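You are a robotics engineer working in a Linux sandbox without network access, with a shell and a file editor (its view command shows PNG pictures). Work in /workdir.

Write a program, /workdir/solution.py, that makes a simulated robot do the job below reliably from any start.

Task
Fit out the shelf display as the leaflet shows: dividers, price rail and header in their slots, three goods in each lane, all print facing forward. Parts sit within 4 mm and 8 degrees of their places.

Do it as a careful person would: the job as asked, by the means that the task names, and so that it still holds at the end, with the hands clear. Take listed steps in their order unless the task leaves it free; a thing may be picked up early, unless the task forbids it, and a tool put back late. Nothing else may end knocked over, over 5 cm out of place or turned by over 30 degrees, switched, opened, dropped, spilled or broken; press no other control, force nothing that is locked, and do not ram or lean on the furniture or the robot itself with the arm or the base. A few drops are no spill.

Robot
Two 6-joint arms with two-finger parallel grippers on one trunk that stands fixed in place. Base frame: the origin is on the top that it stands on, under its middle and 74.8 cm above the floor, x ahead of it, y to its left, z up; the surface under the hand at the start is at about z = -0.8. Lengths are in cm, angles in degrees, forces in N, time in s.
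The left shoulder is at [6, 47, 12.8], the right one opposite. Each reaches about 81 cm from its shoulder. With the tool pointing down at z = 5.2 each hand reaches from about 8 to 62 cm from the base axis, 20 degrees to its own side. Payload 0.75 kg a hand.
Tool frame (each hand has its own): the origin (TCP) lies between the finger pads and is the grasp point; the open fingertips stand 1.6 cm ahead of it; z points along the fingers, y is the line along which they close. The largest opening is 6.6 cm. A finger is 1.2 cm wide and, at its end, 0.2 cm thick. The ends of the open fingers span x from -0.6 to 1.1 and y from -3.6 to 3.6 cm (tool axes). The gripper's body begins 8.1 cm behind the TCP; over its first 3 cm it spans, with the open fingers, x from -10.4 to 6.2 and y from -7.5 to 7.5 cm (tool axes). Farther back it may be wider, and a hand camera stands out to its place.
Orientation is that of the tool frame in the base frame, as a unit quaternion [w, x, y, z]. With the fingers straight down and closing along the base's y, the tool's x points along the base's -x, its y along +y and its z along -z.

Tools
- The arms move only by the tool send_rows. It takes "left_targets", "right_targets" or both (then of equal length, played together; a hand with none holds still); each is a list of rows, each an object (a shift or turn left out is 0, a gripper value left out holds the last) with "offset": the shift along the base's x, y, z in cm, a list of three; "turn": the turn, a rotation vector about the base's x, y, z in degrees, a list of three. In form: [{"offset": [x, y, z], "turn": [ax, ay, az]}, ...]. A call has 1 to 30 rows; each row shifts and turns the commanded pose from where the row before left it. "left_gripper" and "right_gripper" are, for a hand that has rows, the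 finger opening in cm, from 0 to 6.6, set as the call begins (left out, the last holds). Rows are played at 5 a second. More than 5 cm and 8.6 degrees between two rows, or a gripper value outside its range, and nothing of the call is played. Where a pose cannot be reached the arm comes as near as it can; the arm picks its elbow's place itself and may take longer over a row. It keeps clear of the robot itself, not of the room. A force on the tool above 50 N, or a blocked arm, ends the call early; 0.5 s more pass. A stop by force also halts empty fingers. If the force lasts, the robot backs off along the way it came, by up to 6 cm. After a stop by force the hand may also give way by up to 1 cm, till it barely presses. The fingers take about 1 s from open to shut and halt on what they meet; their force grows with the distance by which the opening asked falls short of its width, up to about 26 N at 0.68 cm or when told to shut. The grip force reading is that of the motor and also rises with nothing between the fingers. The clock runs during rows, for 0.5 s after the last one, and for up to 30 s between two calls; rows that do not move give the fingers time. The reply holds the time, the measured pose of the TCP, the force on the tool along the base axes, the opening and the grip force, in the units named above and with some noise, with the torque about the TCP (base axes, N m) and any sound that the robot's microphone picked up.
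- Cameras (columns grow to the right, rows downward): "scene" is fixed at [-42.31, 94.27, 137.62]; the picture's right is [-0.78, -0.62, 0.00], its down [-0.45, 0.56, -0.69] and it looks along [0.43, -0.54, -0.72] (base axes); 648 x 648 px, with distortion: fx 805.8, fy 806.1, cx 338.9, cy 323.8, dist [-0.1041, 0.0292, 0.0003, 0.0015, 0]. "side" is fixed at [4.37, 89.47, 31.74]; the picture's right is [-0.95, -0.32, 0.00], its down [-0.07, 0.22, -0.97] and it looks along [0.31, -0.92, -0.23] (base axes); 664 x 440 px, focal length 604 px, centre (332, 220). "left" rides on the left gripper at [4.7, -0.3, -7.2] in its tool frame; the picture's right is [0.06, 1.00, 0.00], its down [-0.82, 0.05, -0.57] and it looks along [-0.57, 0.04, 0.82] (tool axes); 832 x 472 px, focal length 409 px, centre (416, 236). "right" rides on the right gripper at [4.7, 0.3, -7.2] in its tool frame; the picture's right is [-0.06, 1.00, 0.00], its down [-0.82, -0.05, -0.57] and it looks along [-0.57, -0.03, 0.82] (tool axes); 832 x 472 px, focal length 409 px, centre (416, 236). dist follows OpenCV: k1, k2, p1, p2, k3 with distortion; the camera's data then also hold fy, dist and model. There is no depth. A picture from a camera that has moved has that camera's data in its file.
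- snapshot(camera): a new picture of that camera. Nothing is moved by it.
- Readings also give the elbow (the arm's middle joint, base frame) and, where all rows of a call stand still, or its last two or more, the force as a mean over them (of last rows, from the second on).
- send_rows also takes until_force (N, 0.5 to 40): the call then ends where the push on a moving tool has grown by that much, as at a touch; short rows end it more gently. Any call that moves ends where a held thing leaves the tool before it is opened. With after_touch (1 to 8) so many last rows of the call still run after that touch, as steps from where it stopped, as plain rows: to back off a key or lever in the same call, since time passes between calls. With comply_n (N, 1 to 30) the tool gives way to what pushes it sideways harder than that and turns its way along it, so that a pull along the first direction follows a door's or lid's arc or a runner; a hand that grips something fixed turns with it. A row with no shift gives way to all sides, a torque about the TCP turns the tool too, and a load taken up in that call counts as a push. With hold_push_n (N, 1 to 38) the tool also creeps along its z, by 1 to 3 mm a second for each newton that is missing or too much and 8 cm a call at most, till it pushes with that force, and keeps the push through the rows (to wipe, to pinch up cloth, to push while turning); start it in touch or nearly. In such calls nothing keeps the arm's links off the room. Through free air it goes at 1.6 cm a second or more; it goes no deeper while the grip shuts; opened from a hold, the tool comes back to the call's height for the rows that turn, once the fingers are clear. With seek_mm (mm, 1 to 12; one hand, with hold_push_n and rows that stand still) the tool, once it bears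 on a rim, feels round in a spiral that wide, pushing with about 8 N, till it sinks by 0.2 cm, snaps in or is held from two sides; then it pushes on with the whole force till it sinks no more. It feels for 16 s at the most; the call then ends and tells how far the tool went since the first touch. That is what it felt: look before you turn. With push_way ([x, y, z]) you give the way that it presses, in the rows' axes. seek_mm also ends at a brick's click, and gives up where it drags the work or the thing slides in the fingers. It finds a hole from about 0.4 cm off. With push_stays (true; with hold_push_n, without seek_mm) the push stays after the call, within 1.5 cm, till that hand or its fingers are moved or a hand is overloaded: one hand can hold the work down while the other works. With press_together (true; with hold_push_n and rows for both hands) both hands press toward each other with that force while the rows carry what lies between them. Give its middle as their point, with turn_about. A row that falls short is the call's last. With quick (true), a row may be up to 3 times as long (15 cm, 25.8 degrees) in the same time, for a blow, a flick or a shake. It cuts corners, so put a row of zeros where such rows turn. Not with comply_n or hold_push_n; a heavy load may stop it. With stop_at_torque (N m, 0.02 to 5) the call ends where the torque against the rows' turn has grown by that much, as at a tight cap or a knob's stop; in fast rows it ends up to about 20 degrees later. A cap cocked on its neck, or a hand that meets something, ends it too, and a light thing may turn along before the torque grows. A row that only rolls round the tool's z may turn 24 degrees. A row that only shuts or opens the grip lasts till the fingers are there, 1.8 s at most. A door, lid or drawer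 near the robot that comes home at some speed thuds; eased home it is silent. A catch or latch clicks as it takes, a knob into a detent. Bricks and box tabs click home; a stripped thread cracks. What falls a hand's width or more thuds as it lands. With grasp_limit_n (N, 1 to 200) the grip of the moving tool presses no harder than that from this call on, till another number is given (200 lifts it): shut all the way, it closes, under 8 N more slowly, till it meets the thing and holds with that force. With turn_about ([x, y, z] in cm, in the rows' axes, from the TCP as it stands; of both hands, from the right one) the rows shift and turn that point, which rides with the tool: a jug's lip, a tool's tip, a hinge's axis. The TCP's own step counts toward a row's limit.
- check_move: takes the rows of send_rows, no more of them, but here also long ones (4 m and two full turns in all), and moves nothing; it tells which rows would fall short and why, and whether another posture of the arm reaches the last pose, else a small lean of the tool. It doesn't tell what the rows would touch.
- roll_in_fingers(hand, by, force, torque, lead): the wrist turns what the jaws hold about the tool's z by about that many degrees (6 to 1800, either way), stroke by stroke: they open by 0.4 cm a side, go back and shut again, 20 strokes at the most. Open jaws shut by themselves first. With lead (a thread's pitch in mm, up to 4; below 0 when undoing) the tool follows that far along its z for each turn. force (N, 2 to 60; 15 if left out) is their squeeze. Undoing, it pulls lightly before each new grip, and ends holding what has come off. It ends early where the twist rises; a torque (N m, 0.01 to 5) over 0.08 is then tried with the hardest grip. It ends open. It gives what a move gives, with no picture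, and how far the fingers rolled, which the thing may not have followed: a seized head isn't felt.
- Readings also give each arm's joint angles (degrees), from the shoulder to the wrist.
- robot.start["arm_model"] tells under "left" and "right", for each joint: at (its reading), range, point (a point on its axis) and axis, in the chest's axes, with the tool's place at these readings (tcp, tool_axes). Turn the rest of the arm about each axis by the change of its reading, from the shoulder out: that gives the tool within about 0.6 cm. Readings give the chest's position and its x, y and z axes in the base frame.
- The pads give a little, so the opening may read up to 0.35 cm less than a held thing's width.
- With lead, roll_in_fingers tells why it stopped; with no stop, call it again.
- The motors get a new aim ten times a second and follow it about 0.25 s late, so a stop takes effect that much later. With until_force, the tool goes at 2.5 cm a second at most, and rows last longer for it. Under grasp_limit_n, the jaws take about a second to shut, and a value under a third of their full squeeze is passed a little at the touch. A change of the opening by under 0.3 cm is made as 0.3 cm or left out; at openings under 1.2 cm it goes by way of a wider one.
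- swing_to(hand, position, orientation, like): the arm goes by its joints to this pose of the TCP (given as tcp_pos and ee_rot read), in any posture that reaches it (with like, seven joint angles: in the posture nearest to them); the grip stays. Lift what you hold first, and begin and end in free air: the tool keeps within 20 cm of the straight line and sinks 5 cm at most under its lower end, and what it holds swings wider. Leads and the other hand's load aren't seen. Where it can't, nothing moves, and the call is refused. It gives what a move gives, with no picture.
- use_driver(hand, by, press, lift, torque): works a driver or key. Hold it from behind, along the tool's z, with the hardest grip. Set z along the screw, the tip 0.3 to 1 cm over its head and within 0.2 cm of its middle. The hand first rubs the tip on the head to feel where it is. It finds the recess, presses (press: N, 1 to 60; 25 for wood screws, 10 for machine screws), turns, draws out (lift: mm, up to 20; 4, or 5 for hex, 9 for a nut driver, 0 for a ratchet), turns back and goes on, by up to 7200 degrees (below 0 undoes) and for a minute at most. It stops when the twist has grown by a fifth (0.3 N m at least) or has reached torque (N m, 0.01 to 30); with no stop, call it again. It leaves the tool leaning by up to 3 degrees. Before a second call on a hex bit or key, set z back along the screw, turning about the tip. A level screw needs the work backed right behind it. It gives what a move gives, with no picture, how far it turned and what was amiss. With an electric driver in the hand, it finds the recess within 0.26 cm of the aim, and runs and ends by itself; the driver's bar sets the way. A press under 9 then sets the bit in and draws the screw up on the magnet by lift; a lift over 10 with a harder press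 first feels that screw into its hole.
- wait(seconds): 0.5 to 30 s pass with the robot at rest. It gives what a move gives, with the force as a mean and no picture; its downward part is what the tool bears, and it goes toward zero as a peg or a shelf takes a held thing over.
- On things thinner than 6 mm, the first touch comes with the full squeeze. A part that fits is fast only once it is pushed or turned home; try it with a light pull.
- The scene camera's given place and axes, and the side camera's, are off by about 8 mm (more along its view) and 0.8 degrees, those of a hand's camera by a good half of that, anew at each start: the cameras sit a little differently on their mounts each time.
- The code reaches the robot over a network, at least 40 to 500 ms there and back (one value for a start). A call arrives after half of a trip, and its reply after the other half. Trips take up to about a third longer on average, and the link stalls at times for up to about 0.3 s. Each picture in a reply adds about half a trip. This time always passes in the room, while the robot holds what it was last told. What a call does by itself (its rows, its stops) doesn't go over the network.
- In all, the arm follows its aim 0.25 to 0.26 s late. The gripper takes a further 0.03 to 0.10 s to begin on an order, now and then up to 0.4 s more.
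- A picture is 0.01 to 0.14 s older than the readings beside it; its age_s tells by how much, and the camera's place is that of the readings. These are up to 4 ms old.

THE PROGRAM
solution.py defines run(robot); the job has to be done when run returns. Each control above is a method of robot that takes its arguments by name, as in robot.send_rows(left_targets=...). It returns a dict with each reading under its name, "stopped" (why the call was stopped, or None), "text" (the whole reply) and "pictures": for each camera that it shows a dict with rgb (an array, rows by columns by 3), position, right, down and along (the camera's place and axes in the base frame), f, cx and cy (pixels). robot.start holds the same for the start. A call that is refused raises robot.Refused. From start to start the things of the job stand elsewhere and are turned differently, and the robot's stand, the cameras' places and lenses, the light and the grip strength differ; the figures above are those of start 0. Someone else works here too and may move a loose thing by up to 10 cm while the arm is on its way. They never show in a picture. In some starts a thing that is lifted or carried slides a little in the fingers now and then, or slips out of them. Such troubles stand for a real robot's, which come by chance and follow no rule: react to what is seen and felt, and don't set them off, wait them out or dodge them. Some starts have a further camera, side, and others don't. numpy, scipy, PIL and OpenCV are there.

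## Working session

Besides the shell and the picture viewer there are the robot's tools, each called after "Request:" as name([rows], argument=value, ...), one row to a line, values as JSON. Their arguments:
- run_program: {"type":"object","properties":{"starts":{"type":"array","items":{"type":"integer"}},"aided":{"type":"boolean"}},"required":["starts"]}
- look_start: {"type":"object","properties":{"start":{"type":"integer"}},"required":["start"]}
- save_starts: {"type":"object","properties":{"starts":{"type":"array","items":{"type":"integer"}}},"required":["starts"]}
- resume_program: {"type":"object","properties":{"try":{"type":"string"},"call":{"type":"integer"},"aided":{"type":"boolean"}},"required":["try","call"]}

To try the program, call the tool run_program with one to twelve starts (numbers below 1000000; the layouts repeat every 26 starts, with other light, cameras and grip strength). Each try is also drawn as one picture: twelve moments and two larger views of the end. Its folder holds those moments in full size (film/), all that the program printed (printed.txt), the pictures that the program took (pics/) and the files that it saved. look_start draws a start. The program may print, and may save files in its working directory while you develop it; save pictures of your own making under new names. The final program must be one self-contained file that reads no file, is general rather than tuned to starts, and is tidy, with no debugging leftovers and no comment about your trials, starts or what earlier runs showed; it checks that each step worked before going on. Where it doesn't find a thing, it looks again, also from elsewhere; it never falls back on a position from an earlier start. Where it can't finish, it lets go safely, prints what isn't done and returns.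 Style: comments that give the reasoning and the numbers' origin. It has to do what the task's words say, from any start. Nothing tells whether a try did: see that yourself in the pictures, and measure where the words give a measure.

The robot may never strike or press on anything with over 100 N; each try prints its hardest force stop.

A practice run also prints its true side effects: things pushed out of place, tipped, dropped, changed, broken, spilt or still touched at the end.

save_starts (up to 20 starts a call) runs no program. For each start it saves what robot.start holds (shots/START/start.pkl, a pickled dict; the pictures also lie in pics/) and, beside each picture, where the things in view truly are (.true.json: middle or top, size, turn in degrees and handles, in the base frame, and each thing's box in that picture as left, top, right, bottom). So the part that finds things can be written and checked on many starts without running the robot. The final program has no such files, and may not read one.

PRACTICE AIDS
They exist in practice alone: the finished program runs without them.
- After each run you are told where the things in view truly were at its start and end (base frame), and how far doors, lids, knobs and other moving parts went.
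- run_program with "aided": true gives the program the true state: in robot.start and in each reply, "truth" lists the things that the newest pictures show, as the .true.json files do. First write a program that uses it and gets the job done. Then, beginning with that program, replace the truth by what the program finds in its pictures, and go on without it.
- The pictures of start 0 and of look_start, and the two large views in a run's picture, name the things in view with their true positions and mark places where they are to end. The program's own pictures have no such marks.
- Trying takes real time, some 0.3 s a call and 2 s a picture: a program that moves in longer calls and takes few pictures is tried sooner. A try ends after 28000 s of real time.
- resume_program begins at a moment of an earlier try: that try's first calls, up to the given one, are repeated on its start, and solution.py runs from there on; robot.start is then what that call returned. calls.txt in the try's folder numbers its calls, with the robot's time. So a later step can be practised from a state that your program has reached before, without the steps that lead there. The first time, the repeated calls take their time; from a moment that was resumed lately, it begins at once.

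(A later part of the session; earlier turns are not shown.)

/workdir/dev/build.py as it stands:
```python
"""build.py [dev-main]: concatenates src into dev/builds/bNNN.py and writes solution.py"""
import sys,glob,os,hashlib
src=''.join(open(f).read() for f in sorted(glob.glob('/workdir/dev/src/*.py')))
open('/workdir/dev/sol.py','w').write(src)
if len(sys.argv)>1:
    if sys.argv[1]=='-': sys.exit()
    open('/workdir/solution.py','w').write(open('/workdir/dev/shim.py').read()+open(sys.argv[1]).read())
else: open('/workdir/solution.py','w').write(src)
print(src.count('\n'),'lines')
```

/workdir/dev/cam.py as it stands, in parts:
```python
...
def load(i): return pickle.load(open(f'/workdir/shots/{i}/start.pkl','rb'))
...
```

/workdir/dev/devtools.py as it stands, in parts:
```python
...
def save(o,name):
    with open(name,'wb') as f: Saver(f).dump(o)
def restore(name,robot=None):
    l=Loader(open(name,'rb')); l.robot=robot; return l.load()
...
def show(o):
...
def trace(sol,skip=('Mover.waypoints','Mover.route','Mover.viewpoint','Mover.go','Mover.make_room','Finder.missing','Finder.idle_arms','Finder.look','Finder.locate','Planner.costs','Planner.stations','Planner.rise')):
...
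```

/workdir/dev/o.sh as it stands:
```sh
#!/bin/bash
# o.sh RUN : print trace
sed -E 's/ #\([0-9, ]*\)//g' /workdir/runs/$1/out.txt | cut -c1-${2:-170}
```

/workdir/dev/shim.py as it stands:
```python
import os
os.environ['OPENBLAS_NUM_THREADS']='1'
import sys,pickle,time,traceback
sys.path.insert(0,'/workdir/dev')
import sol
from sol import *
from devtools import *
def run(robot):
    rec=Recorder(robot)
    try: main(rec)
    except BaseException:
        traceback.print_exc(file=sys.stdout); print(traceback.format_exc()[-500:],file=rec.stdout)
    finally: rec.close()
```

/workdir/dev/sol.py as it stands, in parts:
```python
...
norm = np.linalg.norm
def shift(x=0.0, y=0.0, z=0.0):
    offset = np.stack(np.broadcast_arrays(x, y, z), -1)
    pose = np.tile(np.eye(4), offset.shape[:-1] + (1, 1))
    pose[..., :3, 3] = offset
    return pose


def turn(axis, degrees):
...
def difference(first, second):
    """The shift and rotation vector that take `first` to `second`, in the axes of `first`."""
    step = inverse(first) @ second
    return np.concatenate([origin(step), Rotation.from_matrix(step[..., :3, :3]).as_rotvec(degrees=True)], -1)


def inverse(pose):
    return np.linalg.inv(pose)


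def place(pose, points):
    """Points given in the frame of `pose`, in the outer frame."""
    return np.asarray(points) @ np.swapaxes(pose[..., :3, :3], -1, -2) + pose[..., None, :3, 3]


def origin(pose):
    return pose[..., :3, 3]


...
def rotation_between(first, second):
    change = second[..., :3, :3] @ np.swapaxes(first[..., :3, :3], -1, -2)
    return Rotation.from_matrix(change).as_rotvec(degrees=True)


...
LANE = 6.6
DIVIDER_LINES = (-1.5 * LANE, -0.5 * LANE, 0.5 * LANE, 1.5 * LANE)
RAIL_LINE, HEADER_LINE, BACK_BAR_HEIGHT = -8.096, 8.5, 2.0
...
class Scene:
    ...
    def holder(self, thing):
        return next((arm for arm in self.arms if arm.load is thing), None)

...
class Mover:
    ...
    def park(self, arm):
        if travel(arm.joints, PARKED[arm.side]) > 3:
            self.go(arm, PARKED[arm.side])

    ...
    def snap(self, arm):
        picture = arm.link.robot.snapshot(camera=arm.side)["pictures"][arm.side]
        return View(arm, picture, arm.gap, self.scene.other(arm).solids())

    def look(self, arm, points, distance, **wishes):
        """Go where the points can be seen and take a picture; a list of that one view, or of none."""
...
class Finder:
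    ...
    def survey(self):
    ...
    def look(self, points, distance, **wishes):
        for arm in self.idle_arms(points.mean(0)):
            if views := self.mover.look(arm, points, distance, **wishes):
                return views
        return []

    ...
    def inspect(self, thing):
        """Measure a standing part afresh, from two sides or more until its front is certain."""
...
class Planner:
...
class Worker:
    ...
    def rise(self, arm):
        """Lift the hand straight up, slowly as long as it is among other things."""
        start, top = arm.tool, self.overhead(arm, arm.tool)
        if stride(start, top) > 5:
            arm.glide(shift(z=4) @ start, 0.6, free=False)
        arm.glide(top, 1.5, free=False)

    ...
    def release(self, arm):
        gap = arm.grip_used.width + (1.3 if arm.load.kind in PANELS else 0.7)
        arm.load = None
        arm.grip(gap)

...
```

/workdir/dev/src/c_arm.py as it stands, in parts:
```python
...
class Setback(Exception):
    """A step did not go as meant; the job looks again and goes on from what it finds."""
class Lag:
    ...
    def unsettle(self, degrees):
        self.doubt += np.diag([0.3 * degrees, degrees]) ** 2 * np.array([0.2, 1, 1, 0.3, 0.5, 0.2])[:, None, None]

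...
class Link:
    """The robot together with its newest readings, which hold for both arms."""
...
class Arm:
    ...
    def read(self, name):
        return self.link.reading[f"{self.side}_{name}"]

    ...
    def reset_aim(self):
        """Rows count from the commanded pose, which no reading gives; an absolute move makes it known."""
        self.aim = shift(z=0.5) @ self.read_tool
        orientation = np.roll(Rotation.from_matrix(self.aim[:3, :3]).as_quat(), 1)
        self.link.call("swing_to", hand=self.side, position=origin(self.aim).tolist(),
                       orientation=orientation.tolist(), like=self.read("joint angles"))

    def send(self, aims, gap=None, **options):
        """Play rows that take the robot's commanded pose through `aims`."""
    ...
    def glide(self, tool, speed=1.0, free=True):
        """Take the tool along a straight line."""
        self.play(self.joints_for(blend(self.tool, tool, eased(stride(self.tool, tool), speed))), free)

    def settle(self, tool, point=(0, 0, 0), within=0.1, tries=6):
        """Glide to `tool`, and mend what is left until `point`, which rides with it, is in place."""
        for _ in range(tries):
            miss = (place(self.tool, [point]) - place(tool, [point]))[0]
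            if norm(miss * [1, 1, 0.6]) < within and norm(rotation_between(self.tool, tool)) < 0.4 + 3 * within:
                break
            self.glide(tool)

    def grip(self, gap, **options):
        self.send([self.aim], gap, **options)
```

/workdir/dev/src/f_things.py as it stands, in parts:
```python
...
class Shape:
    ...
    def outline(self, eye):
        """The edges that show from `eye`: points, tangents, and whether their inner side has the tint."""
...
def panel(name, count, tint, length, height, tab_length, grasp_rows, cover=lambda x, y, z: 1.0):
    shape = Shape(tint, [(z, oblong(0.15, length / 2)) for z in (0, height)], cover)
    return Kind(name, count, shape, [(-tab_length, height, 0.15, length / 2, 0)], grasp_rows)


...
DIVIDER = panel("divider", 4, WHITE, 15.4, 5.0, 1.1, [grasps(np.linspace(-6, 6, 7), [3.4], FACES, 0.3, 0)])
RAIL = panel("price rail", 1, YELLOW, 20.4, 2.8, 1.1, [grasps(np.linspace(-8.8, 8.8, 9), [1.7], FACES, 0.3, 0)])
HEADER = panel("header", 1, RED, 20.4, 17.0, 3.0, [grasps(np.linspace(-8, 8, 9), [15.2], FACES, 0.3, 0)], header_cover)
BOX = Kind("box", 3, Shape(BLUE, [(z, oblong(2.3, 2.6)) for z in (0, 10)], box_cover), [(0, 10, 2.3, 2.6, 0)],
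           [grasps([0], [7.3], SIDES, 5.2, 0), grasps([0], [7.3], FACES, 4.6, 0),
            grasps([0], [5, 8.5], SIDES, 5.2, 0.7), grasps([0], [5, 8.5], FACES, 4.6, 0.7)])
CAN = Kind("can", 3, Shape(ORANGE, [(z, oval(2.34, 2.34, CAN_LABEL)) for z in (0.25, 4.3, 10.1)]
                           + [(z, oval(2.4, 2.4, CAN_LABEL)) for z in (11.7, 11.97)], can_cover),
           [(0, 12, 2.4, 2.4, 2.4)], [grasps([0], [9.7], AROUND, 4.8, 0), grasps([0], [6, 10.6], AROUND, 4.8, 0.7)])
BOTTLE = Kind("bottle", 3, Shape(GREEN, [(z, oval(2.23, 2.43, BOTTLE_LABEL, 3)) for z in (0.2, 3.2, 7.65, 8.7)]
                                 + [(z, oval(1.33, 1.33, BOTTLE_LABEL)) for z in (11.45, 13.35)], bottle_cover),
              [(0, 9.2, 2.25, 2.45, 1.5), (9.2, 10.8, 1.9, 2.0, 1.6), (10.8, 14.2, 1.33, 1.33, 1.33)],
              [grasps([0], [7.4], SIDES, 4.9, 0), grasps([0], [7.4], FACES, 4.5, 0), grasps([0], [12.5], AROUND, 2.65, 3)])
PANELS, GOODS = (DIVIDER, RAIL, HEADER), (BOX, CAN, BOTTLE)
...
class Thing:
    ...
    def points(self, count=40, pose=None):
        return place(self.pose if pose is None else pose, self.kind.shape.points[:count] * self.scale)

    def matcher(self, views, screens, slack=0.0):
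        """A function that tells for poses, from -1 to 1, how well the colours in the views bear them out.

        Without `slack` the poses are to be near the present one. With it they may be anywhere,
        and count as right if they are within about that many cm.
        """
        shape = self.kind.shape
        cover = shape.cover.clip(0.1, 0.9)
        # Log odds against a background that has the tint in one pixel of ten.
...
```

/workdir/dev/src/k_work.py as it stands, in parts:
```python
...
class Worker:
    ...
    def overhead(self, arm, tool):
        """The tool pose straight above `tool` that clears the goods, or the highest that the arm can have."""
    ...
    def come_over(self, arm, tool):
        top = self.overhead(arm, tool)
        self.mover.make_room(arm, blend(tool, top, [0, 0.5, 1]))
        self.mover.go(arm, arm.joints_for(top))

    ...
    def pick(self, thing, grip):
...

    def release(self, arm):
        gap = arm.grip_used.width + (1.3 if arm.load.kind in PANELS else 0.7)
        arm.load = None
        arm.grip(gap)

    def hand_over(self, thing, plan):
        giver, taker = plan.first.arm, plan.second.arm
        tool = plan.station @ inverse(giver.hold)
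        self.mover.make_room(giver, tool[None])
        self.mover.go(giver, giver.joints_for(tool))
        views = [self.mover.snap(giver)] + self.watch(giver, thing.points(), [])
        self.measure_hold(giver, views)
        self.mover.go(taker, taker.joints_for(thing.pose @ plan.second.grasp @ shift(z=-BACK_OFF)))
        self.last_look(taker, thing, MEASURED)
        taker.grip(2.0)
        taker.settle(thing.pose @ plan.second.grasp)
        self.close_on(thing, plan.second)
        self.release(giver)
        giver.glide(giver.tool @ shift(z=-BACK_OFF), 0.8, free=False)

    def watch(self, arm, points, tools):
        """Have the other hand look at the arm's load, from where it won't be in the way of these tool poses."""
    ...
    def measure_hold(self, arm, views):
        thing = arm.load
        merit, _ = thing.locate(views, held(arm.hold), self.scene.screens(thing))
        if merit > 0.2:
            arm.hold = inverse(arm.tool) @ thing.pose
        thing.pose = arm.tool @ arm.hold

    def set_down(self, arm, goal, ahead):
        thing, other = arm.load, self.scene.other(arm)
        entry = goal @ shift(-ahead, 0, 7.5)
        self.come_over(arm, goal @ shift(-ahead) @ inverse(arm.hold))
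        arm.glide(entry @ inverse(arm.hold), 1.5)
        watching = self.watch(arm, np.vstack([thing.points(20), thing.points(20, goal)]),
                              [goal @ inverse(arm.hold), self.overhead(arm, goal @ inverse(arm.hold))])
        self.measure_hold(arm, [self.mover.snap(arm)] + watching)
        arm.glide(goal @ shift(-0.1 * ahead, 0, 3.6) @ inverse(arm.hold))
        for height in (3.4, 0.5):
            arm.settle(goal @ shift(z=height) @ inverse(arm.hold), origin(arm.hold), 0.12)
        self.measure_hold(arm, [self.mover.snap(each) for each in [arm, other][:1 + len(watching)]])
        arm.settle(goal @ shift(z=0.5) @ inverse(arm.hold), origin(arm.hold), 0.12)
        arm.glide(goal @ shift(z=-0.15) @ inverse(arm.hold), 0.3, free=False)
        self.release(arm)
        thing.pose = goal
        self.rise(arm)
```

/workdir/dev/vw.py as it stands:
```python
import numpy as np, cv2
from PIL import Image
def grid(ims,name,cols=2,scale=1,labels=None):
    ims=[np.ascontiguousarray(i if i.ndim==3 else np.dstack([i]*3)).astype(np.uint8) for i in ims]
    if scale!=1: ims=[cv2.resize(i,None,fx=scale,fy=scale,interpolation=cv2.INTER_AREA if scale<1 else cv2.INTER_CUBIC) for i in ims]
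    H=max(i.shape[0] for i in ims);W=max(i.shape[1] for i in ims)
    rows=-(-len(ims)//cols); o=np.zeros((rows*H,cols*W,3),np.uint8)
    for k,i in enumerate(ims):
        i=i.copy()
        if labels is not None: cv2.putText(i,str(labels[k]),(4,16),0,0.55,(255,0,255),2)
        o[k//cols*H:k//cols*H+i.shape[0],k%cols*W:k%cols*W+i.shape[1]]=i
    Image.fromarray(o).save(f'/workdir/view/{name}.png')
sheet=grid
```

View /workdir/view/a.png

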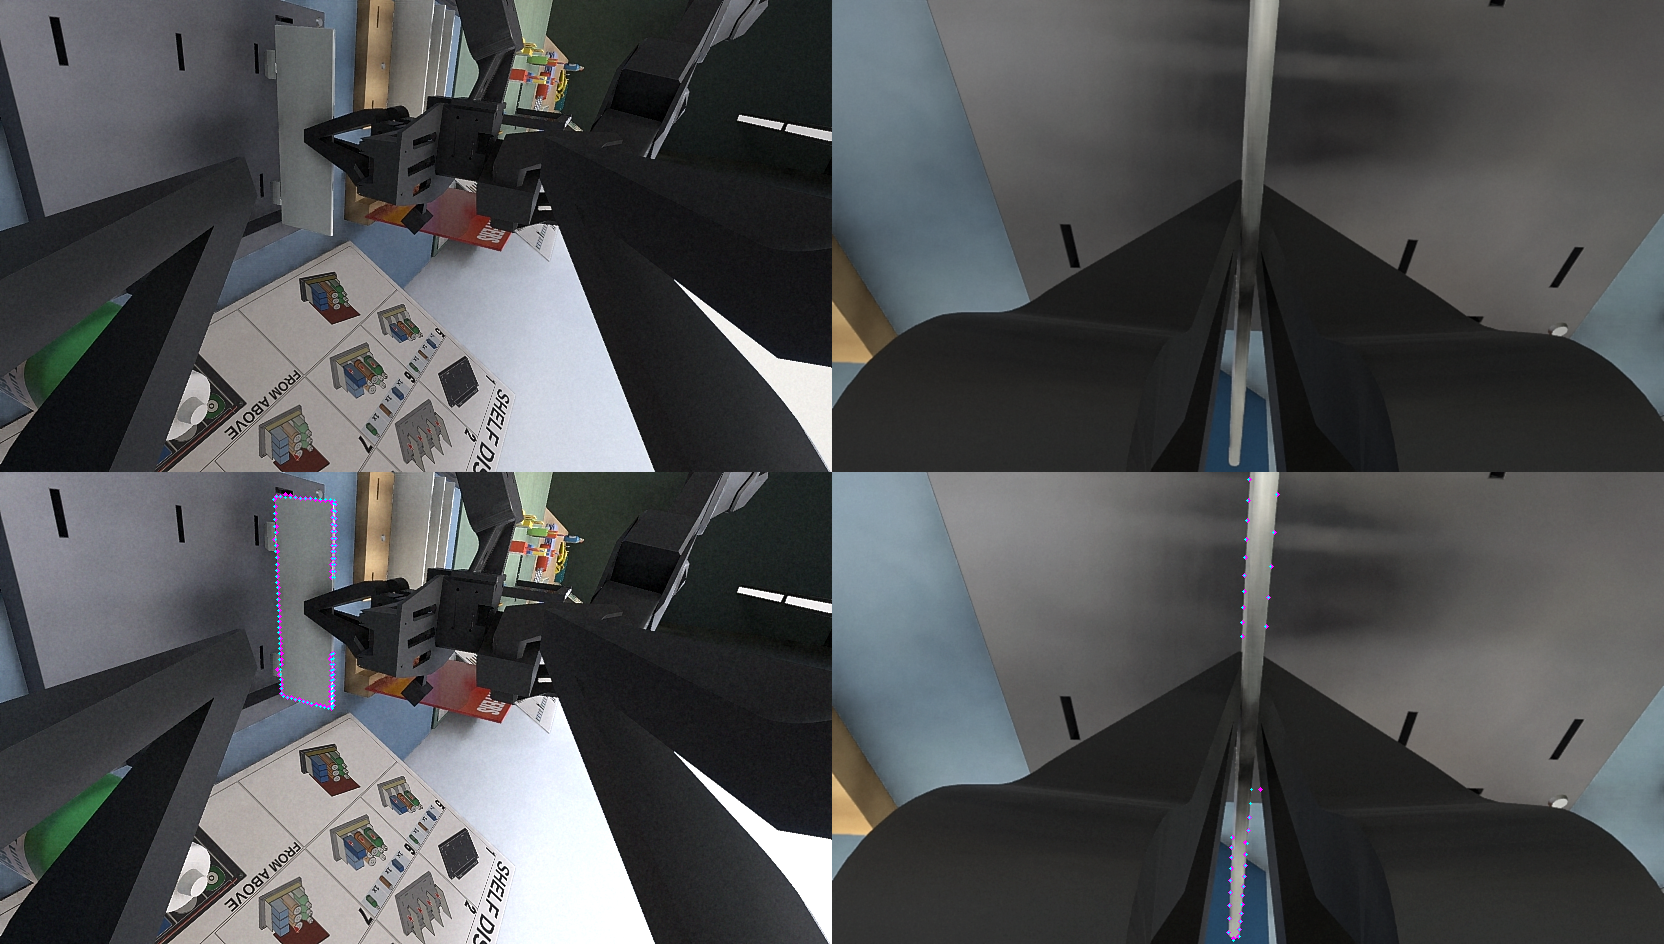

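```bash
cd /workdir/dev; cat > m_b.py <<'E'
def main(robot):
    scene,mover,finder,planner,worker,V,goal=restore('/workdir/runs/015_start0/a.pkl',robot); arm,oth=scene.arms; arm.link.reading=robot.start
    t=arm.load
    def at(P): return goal@P@inverse(arm.hold)
    def rep(tag): print(tag,difference(goal,t.pose),np.array(arm.read('force')),flush=True)
    W=mover.look(oth,place(t.pose,[[0,y,z] for y in(4,5,6) for z in(-1.1,0)]),(12,16),elevation=(15,60),subject=t)
    for dx,dy in ((0,0),(.1,0),(-.1,0),(.2,0),(-.2,0),(0,.12),(0,-.12),(0,.24),(0,-.24),(0,0)):
        arm.settle(at(shift(dx,dy,1.5)),origin(arm.hold),.06,8); rep(f'over {dx} {dy}')
        arm.glide(at(shift(dx,dy,.6)),.2,free=False); rep('   .6')
        arm.glide(at(shift(dx,dy,-.5)),.3,free=False); rep('  -.5')
        arm.glide(at(shift(dx,dy,1.9)),.4,free=False)
    save(W,'w.pkl')
E
python build.py m_b.py
```

```text
1696 lines
```

Request:
resume_program(try="015_start0", call=92, aided=true)

```text
start 0: the program ran to its end; ended at 469 s after 98 calls; force stops 0; side effects: sd divider is still touched; picture: runs/016_start0/film.png
truly, at the start (base frame, cm): shelf divider middle [27.4, 35.6, 2.8], turned 2.0 degrees; shelf divider middle [27.6, 31.5, 2.8], turned 2.0 degrees; shelf divider middle [27.8, 27.5, 2.8], turned 2.0 degrees; shelf divider middle [27.9, 23.4, 2.8], turned 2.0 degrees; price rail middle [40.2, 30.0, 1.7], turned -88.0 degrees; header board middle [45.1, 30.2, 10.0], turned -88.0 degrees; dish soap bottle middle [27.2, -20.2, 6.4], turned -115.0 degrees; dish soap bottle middle [32.2, -32.2, 6.4], turned 24.0 degrees; dish soap bottle middle [43.3, -13.8, 6.4], turned 9.0 degrees; scouring powder can middle [43.0, -21.8, 5.3], turned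 -60.0 degrees; scouring powder can middle [43.3, -29.5, 5.3], turned -99.0 degrees; scouring powder can middle [22.7, -10.4, 5.3], turned -38.0 degrees; soap pad box middle [17.2, -26.7, 4.3], turned 131.0 degrees; soap pad box middle [16.7, 4.7, 4.3], turned -42.0 degrees; soap pad box middle [55.8, -31.1, 4.3], turned 20.0 degrees; leaflet middle [59.5, 1.6, 12.2], turned -90.0 degrees
truly, at the end (base frame, cm): shelf divider middle [27.4, 35.6, 2.8], turned 2.0 degrees; shelf divider middle [27.6, 31.5, 2.8], turned 2.0 degrees; shelf divider middle [27.8, 27.5, 2.8], turned 2.0 degrees; shelf divider middle [34.3, 4.3, 4.8], turned 3.0 degrees; price rail middle [40.2, 30.0, 1.7], turned -88.0 degrees; header board middle [45.1, 30.2, 10.0], turned -88.0 degrees; dish soap bottle middle [27.2, -20.2, 6.4], turned -115.0 degrees; dish soap bottle middle [32.2, -32.2, 6.4], turned 24.0 degrees; dish soap bottle middle [43.3, -13.8, 6.4], turned 9.0 degrees; scouring powder can middle [43.0, -21.8, 5.3], turned -60.0 degrees; scouring powder can middle [43.3, -29.5, 5.3], turned -99.0 degrees; scouring powder can middle [22.7, -10.4, 5.3], turned -38.0 degrees; soap pad box middle [17.2, -26.7, 4.3], turned 131.0 degrees; soap pad box middle [16.7, 4.7, 4.3], turned -42.0 degrees; soap pad box middle [55.8, -31.1, 4.3], turned 20.0 degrees; leaflet middle [59.5, 1.6, 12.2], turned -90.0 degrees
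```

```bash
cd /workdir; tail -2 runs/015_start0/calls.txt; dev/o.sh 016_start0; ls runs/016_start0/own; cd dev; python -c "
from vw import *
a=cv2.imread('../runs/015_start0/own/022_right.png')[10:240,235:345,::-1]
sheet([np.clip(np.rot90(a)*1.7,0,255)],'a',1,6)"
```

```text
91 269.0 s snapshot
92 269.4 s snapshot
over 0 0 [-0.15 -0.11  1.89 -0.36  0.57  0.01] [-0.2  0.1 14. ]
   .6 [-0.32 -0.17  1.9  -0.58  1.15 -0.03] [-2.5  1.2 22.4]
  -.5 [-0.75 -0.2   1.85 -1.26  2.2  -0.33] [-3.2  2.2 31.6]
over 0.1 0 [-0.09 -0.06  1.8  -0.02  0.23  0.03] [-1.1  1.5 15.3]
   .6 [-0.24 -0.09  1.78 -0.35  1.04  0.08] [-1.2  1.  29.9]
  -.5 [-0.36 -0.15  1.48 -0.9   1.62 -0.13] [-6.   7.5 30.1]
over -0.1 0 [-0.09 -0.06  1.51 -0.01  0.12 -0.  ] [ 2.6 -0.9 13.4]
   .6 [-0.28 -0.12  1.46 -0.23  0.69 -0.04] [-1.2  2.  25.5]
  -.5 [-0.68 -0.14  1.43 -0.92  1.63 -0.33] [-1.2  2.3 32.5]
over 0.2 0 [ 0.15  0.1   1.43  0.11 -0.22 -0.02] [-2.   0.2  8.6]
   .6 [ 0.03  0.05  1.38 -0.22  0.47 -0.08] [-1.5  1.2 23.5]
  -.5 [-0.24 -0.17  1.32 -0.89  1.51 -0.15] [-4.4  4.5 29. ]
over -0.2 0 [-0.04  0.03  1.34  0.1  -0.33  0.01] [-0.2  2.8  1.2]
   .6 [-0.2  -0.02  1.33 -0.24  0.25 -0.04] [-2.1  2.8 18.7]
  -.5 [-0.65 -0.07  1.27 -0.57  1.51 -0.22] [-2.1  2.1 31.3]
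over 0 0.12 [ 0.12  0.18  1.33  0.1  -0.33 -0.03] [-2.5  1.7 -0.3]
   .6 [ 0.    0.27  0.18  0.36 -0.31  0.07] [ 2.4 -2.4  5.1]
  -.5 [-0.06  0.05 -0.17 -0.07  0.27  0.1 ] [-0.6 -0.6 15.9]
over 0 -0.12 [ 0.12 -0.01  1.46  0.23 -0.35 -0.1 ] [-0.4 -0.4 -2.8]
   .6 [ 0.03  0.08  0.55  0.02  0.03 -0.03] [ 0.  -1.3  2. ]
  -.5 [ 0.01 -0.01 -0.18 -0.07  0.15 -0.01] [-0.3 -0.9  5.7]
over 0 0.24 [0.   0.27 1.47 0.21 0.02 0.09] [ 1.3 -1.5 -1.6]
   .6 [ 0.04  0.11  0.7  -0.34  0.04 -0.03] [ 0.6 -0.3  1.5]
  -.5 [-0.01  0.09 -0.16 -0.3   0.4   0.19] [ 0.9 -1.3  5.6]
over 0 -0.24 [-0.01 -0.03  1.56  0.1  -0.23  0.03] [-6.2  3.6 -1.3]
   .6 [ 0.05 -0.03  0.61  0.14  0.01 -0.12] [-1.3 -0.7  1.9]
  -.5 [-0.05  0.01 -0.19  0.16  0.03 -0.1 ] [-3.  -1.  10.7]
over 0 0 [-0.01 -0.02  1.45 -0.24  0.01 -0.14] [ 0.  -1.6 -0.2]
   .6 [ 0.03 -0.01  0.65  0.02  0.02  0.11] [ 0.8 -0.5  2.1]
  -.5 [-0.07  0.03 -0.19  0.04  0.04  0.12] [-0.1 -1.6 10.2]
calls 98 t 468.8 real 145 cpu 1
000_left.png
```

View /workdir/view/a.png

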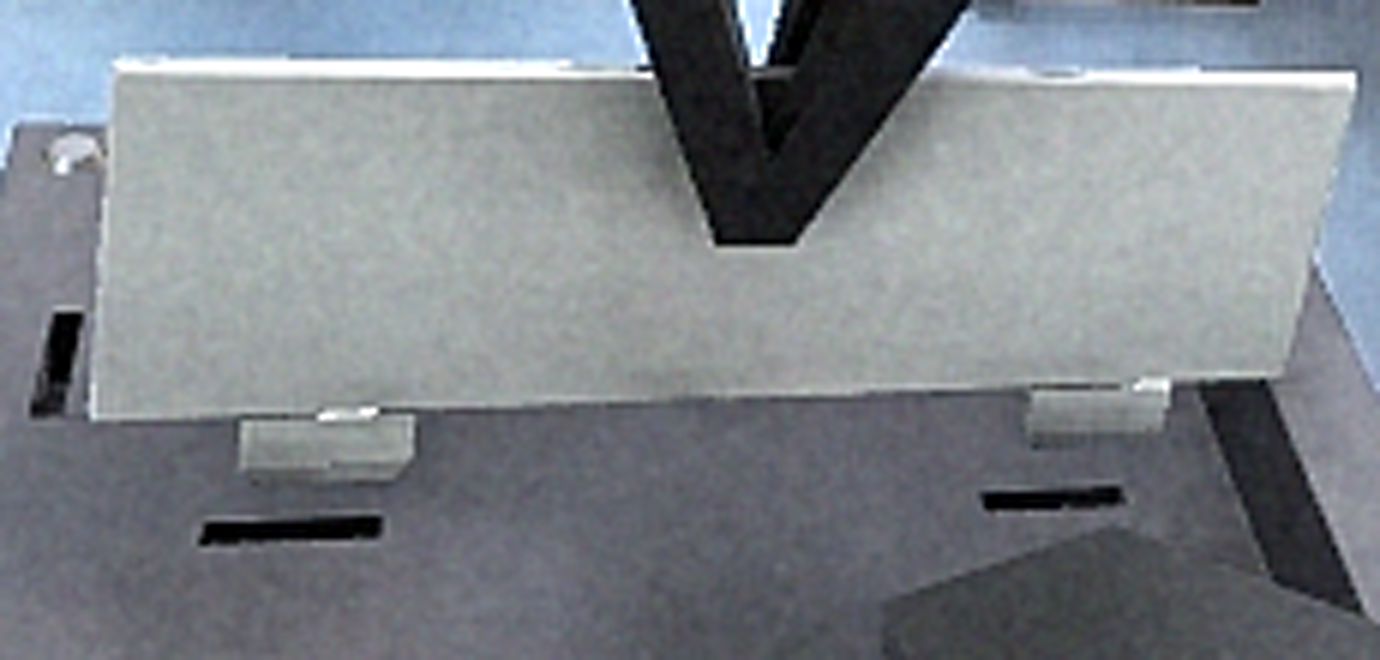

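```bash
cd /workdir/dev; cat > m_b.py <<'E'
def main(robot):
    scene,mover,finder,planner,worker,V,goal=restore('/workdir/runs/015_start0/a.pkl',robot); arm,oth=scene.arms; arm.link.reading=robot.start
    t=arm.load
    def at(P): return goal@P@inverse(arm.hold)
    def rep(tag): print(tag,difference(goal,t.pose),np.array(arm.read('mean force')),end=' ',flush=True)
    arm.settle(at(shift(0,.5,2.5)),origin(arm.hold)); arm.settle(at(shift(0,.5,1.5)),origin(arm.hold))
    for dx,dy in ((0,0),(.1,0),(-.1,0),(.2,0),(-.2,0),(.3,0),(-.3,0),(0,.2),(0,.3),(0,.4),(0,.5),(.15,.2),(-.15,.2)):
        arm.settle(at(shift(dx,dy+.03,1.45)),origin(arm.hold),.06,8); rep('')
        arm.glide(at(shift(dx,dy+.03,.5)),.2,free=False); rep('->'); print()
        arm.glide(at(shift(dx,dy+.1,1.7)),.4,free=False)
    arm.settle(at(shift(0,0.03,1.45)),origin(arm.hold),.06,8)
    for z in(.9,.6,.3,0,-.3,-.6,-1):
        arm.glide(at(shift(0,0,z)),.2,free=False); rep(z); print([l for l in arm.link.reading['text'].split('\n') if not l.startswith(('left','right','chest','t:'))])
    worker.release(arm); worker.rise(arm); finder.inspect(t); rep('seen')
E
python build.py m_b.py
```

```text
1696 lines
```

Request:
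resume_program(try="015_start0", call=92, aided=true)

```text
start 0: the program ran to its end; ended at 553 s after 147 calls; force stops 0; side effects: none; picture: runs/017_start0/film.png
truly, at the start (base frame, cm): shelf divider middle [27.4, 35.6, 2.8], turned 2.0 degrees; shelf divider middle [27.6, 31.5, 2.8], turned 2.0 degrees; shelf divider middle [27.8, 27.5, 2.8], turned 2.0 degrees; shelf divider middle [27.9, 23.4, 2.8], turned 2.0 degrees; price rail middle [40.2, 30.0, 1.7], turned -88.0 degrees; header board middle [45.1, 30.2, 10.0], turned -88.0 degrees; dish soap bottle middle [27.2, -20.2, 6.4], turned -115.0 degrees; dish soap bottle middle [32.2, -32.2, 6.4], turned 24.0 degrees; dish soap bottle middle [43.3, -13.8, 6.4], turned 9.0 degrees; scouring powder can middle [43.0, -21.8, 5.3], turned -60.0 degrees; scouring powder can middle [43.3, -29.5, 5.3], turned -99.0 degrees; scouring powder can middle [22.7, -10.4, 5.3], turned -38.0 degrees; soap pad box middle [17.2, -26.7, 4.3], turned 131.0 degrees; soap pad box middle [16.7, 4.7, 4.3], turned -42.0 degrees; soap pad box middle [55.8, -31.1, 4.3], turned 20.0 degrees; leaflet middle [59.5, 1.6, 12.2], turned -90.0 degrees
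truly, at the end (base frame, cm): shelf divider middle [27.4, 35.6, 2.8], turned 2.0 degrees; shelf divider middle [27.6, 31.5, 2.8], turned 2.0 degrees; shelf divider middle [27.8, 27.5, 2.8], turned 2.0 degrees; shelf divider middle [34.3, 4.1, 2.8], turned 3.0 degrees; price rail middle [40.2, 30.0, 1.7], turned -88.0 degrees; header board middle [45.1, 30.2, 10.0], turned -88.0 degrees; dish soap bottle middle [27.2, -20.2, 6.4], turned -115.0 degrees; dish soap bottle middle [32.2, -32.2, 6.4], turned 24.0 degrees; dish soap bottle middle [43.3, -13.8, 6.4], turned 9.0 degrees; scouring powder can middle [43.0, -21.8, 5.3], turned -60.0 degrees; scouring powder can middle [43.3, -29.5, 5.3], turned -99.0 degrees; scouring powder can middle [22.7, -10.4, 5.3], turned -38.0 degrees; soap pad box middle [17.2, -26.7, 4.3], turned 131.0 degrees; soap pad box middle [16.7, 4.7, 4.3], turned -42.0 degrees; soap pad box middle [55.8, -31.1, 4.3], turned 20.0 degrees; leaflet middle [59.5, 1.6, 12.2], turned -90.0 degrees
```

```bash
cd /workdir; dev/o.sh 017_start0
```

```text
 [ 0.01  0.23  1.23  0.45 -0.22 -0.02] [-0.44 -3.26 -2.06] -> [-0.05  0.14  0.67  0.13  0.14 -0.01] [-2.47  1.28  2.4 ] 
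 [ 0.1   0.11  1.5   0.11  0.01 -0.02] [-2.85  1.07 -0.35] -> [ 0.01  0.11  0.64  0.01  0.03 -0.01] [-1.9  -0.46  2.42] 
 [-0.08  0.07  1.45  0.1  -0.1   0.  ] [-4.19  3.53 -0.17] -> [-0.08  0.07  0.6   0.01  0.03  0.11] [-1.1   0.01  4.05] 
 [ 0.17  0.05  1.52  0.01  0.12 -0.15] [-3.17  1.23  1.56] -> [ 0.04  0.09  0.64 -0.2   0.26 -0.27] [-0.42 -1.78  3.99] 
 [-0.11  0.06  1.4   0.09 -0.33 -0.09] [ 0.79 -3.7  -0.64] -> [-0.11  0.01  0.48  0.12 -0.21  0.01] [-1.38 -0.38  5.74] 
 [ 0.41  0.01  1.62  0.01 -0.23 -0.13] [-3.14  2.5  -0.31] -> [ 0.06 -0.02  1.58 -0.33  0.69 -0.19] [-2.55  0.8  15.47] 
 [-0.19 -0.02  1.47 -0.03 -0.22 -0.08] [-0.83  0.12  0.32] -> [-0.16  0.    0.5  -0.12 -0.54 -0.08] [-1.25  0.54  9.84] 
 [-0.    0.17  1.54 -0.13  0.02 -0.02] [-1.11  2.12 -1.08] -> [ 0.01  0.06  0.49 -0.09  0.15  0.07] [ 0.12 -0.27  1.44] 
 [ 0.09  0.2   1.43 -0.13 -0.09 -0.04] [ 0.68 -1.5  -1.26] -> [ 0.02  0.12  0.52 -0.45  0.04 -0.05] [ 1.19 -0.88  3.4 ] 
 [ 0.12  0.27  1.51 -0.13 -0.09 -0.04] [-0.72  3.27  0.09] -> [ 0.    0.09  0.5  -0.45  0.16  0.05] [ 3.95 -2.16  6.92] 
 [-0.05  0.48  1.61 -0.14  0.15 -0.15] [ 1.33 -1.8   9.33] -> [-0.24  0.4   1.57 -0.37  0.73 -0.07] [-0.19  0.08 17.57] 
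 [0.17 0.18 1.45 0.11 0.01 0.07] [ 0.99 -2.63 -1.31] -> [ 0.05  0.1   0.49 -0.44 -0.08 -0.28] [ 2.52 -2.28  5.19] 
 [-0.14  0.19  1.4  -0.13  0.02 -0.14] [ 2.42 -2.75  0.52] -> [-0.04  0.1   0.47  0.13  0.03  0.2 ] [ 0.39 -0.53  2.71] 
0.9 [ 0.04  0.12  0.79 -0.11 -0.09 -0.11] [ 0.59 -0.6   1.51] []
0.6 [ 0.02  0.04  0.52  0.01 -0.2  -0.01] [-2.07  1.87  0.21] []
0.3 [-0.01  0.    0.48 -0.09  0.03 -0.03] [ 0.77 -1.97  7.27] []
0 [-0.07  0.01  0.45 -0.21  0.26  0.06] [ 0.23 -0.45 11.89] []
-0.3 [-0.08  0.01  0.45 -0.32  0.49  0.04] [-0.96  0.35 14.23] []
-0.6 [-0.11  0.01  0.44 -0.31  0.61  0.03] [-3.23  2.43 14.42] []
-1 [-0.14 -0.    0.44 -0.42  0.95  0.12] [-2.72  3.31 19.18] []
seen [-0.07 -0.07 -0.08 -0.22  0.26  0.1 ] [-0.42  4.45 -0.9 ] calls 147 t 552.6 real 190 cpu 1
```

```bash
cd /workdir/dev; python - <<'E'
import pickle,collections
L=pickle.load(open('../runs/017_start0/log.pkl','rb'))
print(collections.Counter(r.get('left_finger_gap') for n,name,a,r in L))
L=pickle.load(open('../runs/015_start0/log.pkl','rb'))
for n,name,a,r in L[9:16]: print(n,name,{k:v for k,v in a.items() if 'targets' not in k},r['t'],r.get('left_finger_gap'),r.get('left_grasp_force'),r.get('left_mean force'))
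E
python - <<'E'
p='src/c_arm.py'; s=open(p).read()
a=s.index("    def settle("); b=s.index("    def grip(")
s=s[:a]+'''    def settle(self, tool, point=(0, 0, 0), within=0.1):
        """Glide to `tool`, and mend what is left until `point`, which rides with it, is in place."""
        lag, misses = copy.deepcopy(self.lag), []
        while len(misses) < 6:
            misses.append(norm((place(self.tool, [point]) - place(tool, [point])) * [1, 1, 0.6]))
            if misses[-1] < within * (0.9 + 0.1 * len(misses)) and norm(rotation_between(self.tool, tool)) < 0.5 + 3 * within:
                return
            # In free air a mending move ends within 2 mm or so.
            if len(misses) > 3 and min(misses[-3:]) > 0.3:
                self.lag = lag
                raise Setback(f"something holds the {self.side} hand up")
            self.glide(tool)

'''+s[b:]
s=s.replace('''        self.send([self.aim], gap, **options)
''','''        self.send([self.aim], gap, **options)
        self.lag.unsettle(0.2)  # a load may have come or gone
''')
open(p,'w').write(s)

p='src/k_work.py'; s=open(p).read()
a=s.index("    def set_down(")
s=s[:a]+'''    def bring(self, arm, goal, entry):
        """Carry the load to `entry`, above its goal, and measure how it sits in the hand. Gives the arms that see it."""
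        thing = arm.load
        self.come_over(arm, shift(z=origin(goal)[Z] - origin(entry)[Z]) @ entry @ inverse(arm.hold))
        arm.glide(entry @ inverse(arm.hold), 1.5)
        tool = goal @ inverse(arm.hold)
        views = self.watch(arm, np.vstack([thing.points(20), thing.outline(goal)]), [tool, self.overhead(arm, tool)])
        views.append(self.mover.snap(arm))
        self.measure_hold(arm, views)
        return [view.arm for view in views]

    def put(self, arm, pose, within=0.12):
        arm.settle(pose @ inverse(arm.hold), origin(arm.hold), within)

    def set_down(self, arm, goal, ahead):
        """Stand the load at `goal`, coming down `ahead` cm before it to keep off the row behind."""
        watchers = self.bring(arm, goal, goal @ shift(-ahead, 0, 7.5))
        self.put(arm, goal @ shift(-0.3 * ahead, 0, 5.8), 0.2)  # just over the dividers
        self.put(arm, goal @ shift(z=3.5))  # just over the price rail
        arm.glide(goal @ shift(z=0.8) @ inverse(arm.hold))
        self.measure_hold(arm, [self.mover.snap(each) for each in watchers])
        self.put(arm, goal @ shift(z=0.4))
        arm.glide(goal @ shift(z=-0.15) @ inverse(arm.hold), 0.3, free=False)
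        self.release(arm, goal)
        self.rise(arm)

    def insert(self, arm, goal):
        """Push a panel's tabs into their slots; their bevelled tips forgive about 2 mm."""
        thing = arm.load
        tab = -thing.kind.bottom * thing.scale
        # It comes down a little aside: a divider ends 1 mm before the back bar, and the others pass the dividers' ends.
        aside = shift(*self.scene.display[:3, X] * (0.6 if thing.kind is HEADER else -0.6)) @ goal
        watchers = self.bring(arm, goal, aside @ shift(z=tab + 1.7))
        self.put(arm, aside @ shift(z=tab + 0.5), 0.2)
        self.put(arm, goal @ shift(z=tab + 0.45), 0.07)
        arm.glide(goal @ shift(z=tab - 0.6) @ inverse(arm.hold), 0.2, free=False)
        if difference(goal, thing.pose)[Z] > tab - 0.2:
            raise Setback(f"the tabs of the {thing.kind.name} missed their slots")
        for press in (0.5, 1.0, 1.5):  # the arm presses with some 15 N for each cm that it is kept from its aim
            arm.glide(goal @ shift(z=-press) @ inverse(arm.hold), 0.3, free=False)
            self.measure_hold(arm, [self.mover.snap(each) for each in watchers])
            if standing_out(thing, goal) < 0.2:
                break
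        if standing_out(thing, goal) > 0.6:
            raise Setback(f"the {thing.kind.name} does not go into its slots")
        arm.glide(arm.tool, free=False)
        self.release(arm, thing.pose)
        self.rise(arm)


def standing_out(panel, goal):
    """How far the higher end of the panel is above its place."""
    return (panel.outline(panel.pose) - panel.outline(goal))[:, Z].max()
'''
s=s.replace('''    def release(self, arm):
        gap = arm.grip_used.width + (1.3 if arm.load.kind in PANELS else 0.7)
        arm.load = None
''','''    def release(self, arm, pose):
        gap = arm.grip_used.width + (1.3 if arm.load.kind in PANELS else 0.7)
        arm.load.pose, arm.load = pose, None
''').replace("self.release(giver)","self.release(giver, thing.pose)")
open(p,'w').write(s)
p='src/f_things.py'; s=open(p).read()
s=s.replace('''    def matcher(self''','''    def outline(self, pose):
        """A few dozen points along the thing's edges."""
        edges = self.kind.shape.edges
        return place(pose, edges[::len(edges) // 30, :3] * self.scale)

    def matcher(self''')
open(p,'w').write(s)
E
cat > src/l_job.py <<'E'


# ---------------------------------------------------------------------------
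# The job, in the leaflet's order.
# ---------------------------------------------------------------------------

ROWS = (5.13, 0.0, -5.13)  # three goods share a divider's length
# The can goes in last in each row: the fingers reach it over its lower neighbours, but not them past it.
LANES = ((BOX, -LANE), (BOTTLE, LANE), (CAN, 0.0))
# Each step: the kind of part, then x, y, z and heading of its place in the display.
STEPS = ([(DIVIDER, 0, y, 0, 90) for y in DIVIDER_LINES] + [(RAIL, RAIL_LINE, 0, 0, 0)]
         + [(kind, x, y, 0, 0) for x in ROWS for kind, y in LANES] + [(HEADER, HEADER_LINE, 0, BACK_BAR_HEIGHT, 0)])


class Job:
    def __init__(self, robot):
        link = Link(robot)
        self.scene = Scene([Arm(link, "left"), Arm(link, "right")])
        self.mover, self.planner = Mover(self.scene), Planner(self.scene)
        self.finder, self.worker = Finder(self.scene, self.mover), Worker(self.scene, self.mover)
        self.done = {}  # the part that each finished step has put in place

    def goal(self, step):
        return self.scene.display @ shift(*np.multiply(step[1:4], self.scene.scale)) @ turn(Z, step[4])

    def choose(self, kind, goal):
        spare = [thing for thing in self.scene.things if thing.kind is kind and thing not in self.done.values()]
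        for thing in spare:
            if self.scene.holder(thing) or norm(origin(thing.pose) - origin(goal)) < 3:
                return thing
        return min(spare, key=lambda thing: self.planner.plan(thing, goal).cost) if len(spare) > 1 else spare[0]

    def advance(self, step):
        """Bring a part for this step one stage nearer to its place."""
        kind, goal = step[0], self.goal(step)
        thing = self.choose(kind, goal)
        for _ in range(8):
            arm = self.scene.holder(thing)
            if arm is None:
                self.finder.inspect(thing)
                off = difference(goal, thing.pose)
                if norm(off[:3]) < 0.27 and norm(off[3:]) < 5:
                    self.done[step] = thing
                    return
            plan = self.planner.plan(thing, goal)
            if not np.isfinite(plan.cost):
                raise Setback(f"no way to get a {kind.name} to its place")
            if arm is None:
                self.worker.pick(thing, plan.first)
            elif plan.second is None:
                self.worker.insert(arm, goal) if kind in PANELS else self.worker.set_down(arm, goal, 2.0)
            elif kind in PANELS:
                self.worker.hand_over(thing, plan)
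            else:
                self.worker.set_down(arm, plan.station, 0.0)
E
cat > m_all.py <<'E'
def main(robot):
    trace(sol)
    R=open('/workdir/dev/resume.txt').read().split()
    if robot.start['t']>1:
        job=restore(f'/workdir/runs/{R[0]}/ck{R[1]}.pkl',robot); job.scene.arms[0].link.reading=robot.start; robot.n=int(R[1])
    else:
        job=Job(robot)
        for a in job.scene.arms: a.reset_aim()
        job.finder.survey()
    for step in STEPS:
        if step in job.done: continue
        save(job,f'ck{robot.n}.pkl'); print('CK',robot.n,show(step),'t',robot.t)
        try: job.advance(step)
        except Setback:
            save(job,f'ck{robot.n}.pkl'); print('CK',robot.n); raise
        print('OFF',step[0].name,difference(job.goal(step),job.done[step].pose))
    for a in job.scene.arms: job.mover.park(a)
E
echo "x 0" > resume.txt; python build.py m_all.py
```

```text
Counter({0.2: 137, 1.61: 3, 6.57: 3, 0.21: 2, None: 2})
10 send_rows {'left_gripper': 2.00468741693577} 239.5 1.96 0.0 [0.46, -0.45, 1.51]
11 send_rows {} 241.5 1.96 0.0 [0.8, 0.22, 1.64]
12 send_rows {} 243.9 1.96 0.0 [0.06, -0.57, 1.65]
13 send_rows {'grasp_limit_n': 200, 'left_gripper': 0.0} 245.3 0.2 25.8 [0.13, -0.26, 2.23]
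14 send_rows {} 247.4 0.2 25.6 [0.34, 0.31, -2.47]
15 send_rows {} 250.0 0.2 25.5 [-0.09, 0.12, -2.31]
16 send_rows {} 254.0 0.2 25.8 [-3.47, 6.11, -2.84]
1798 lines
```

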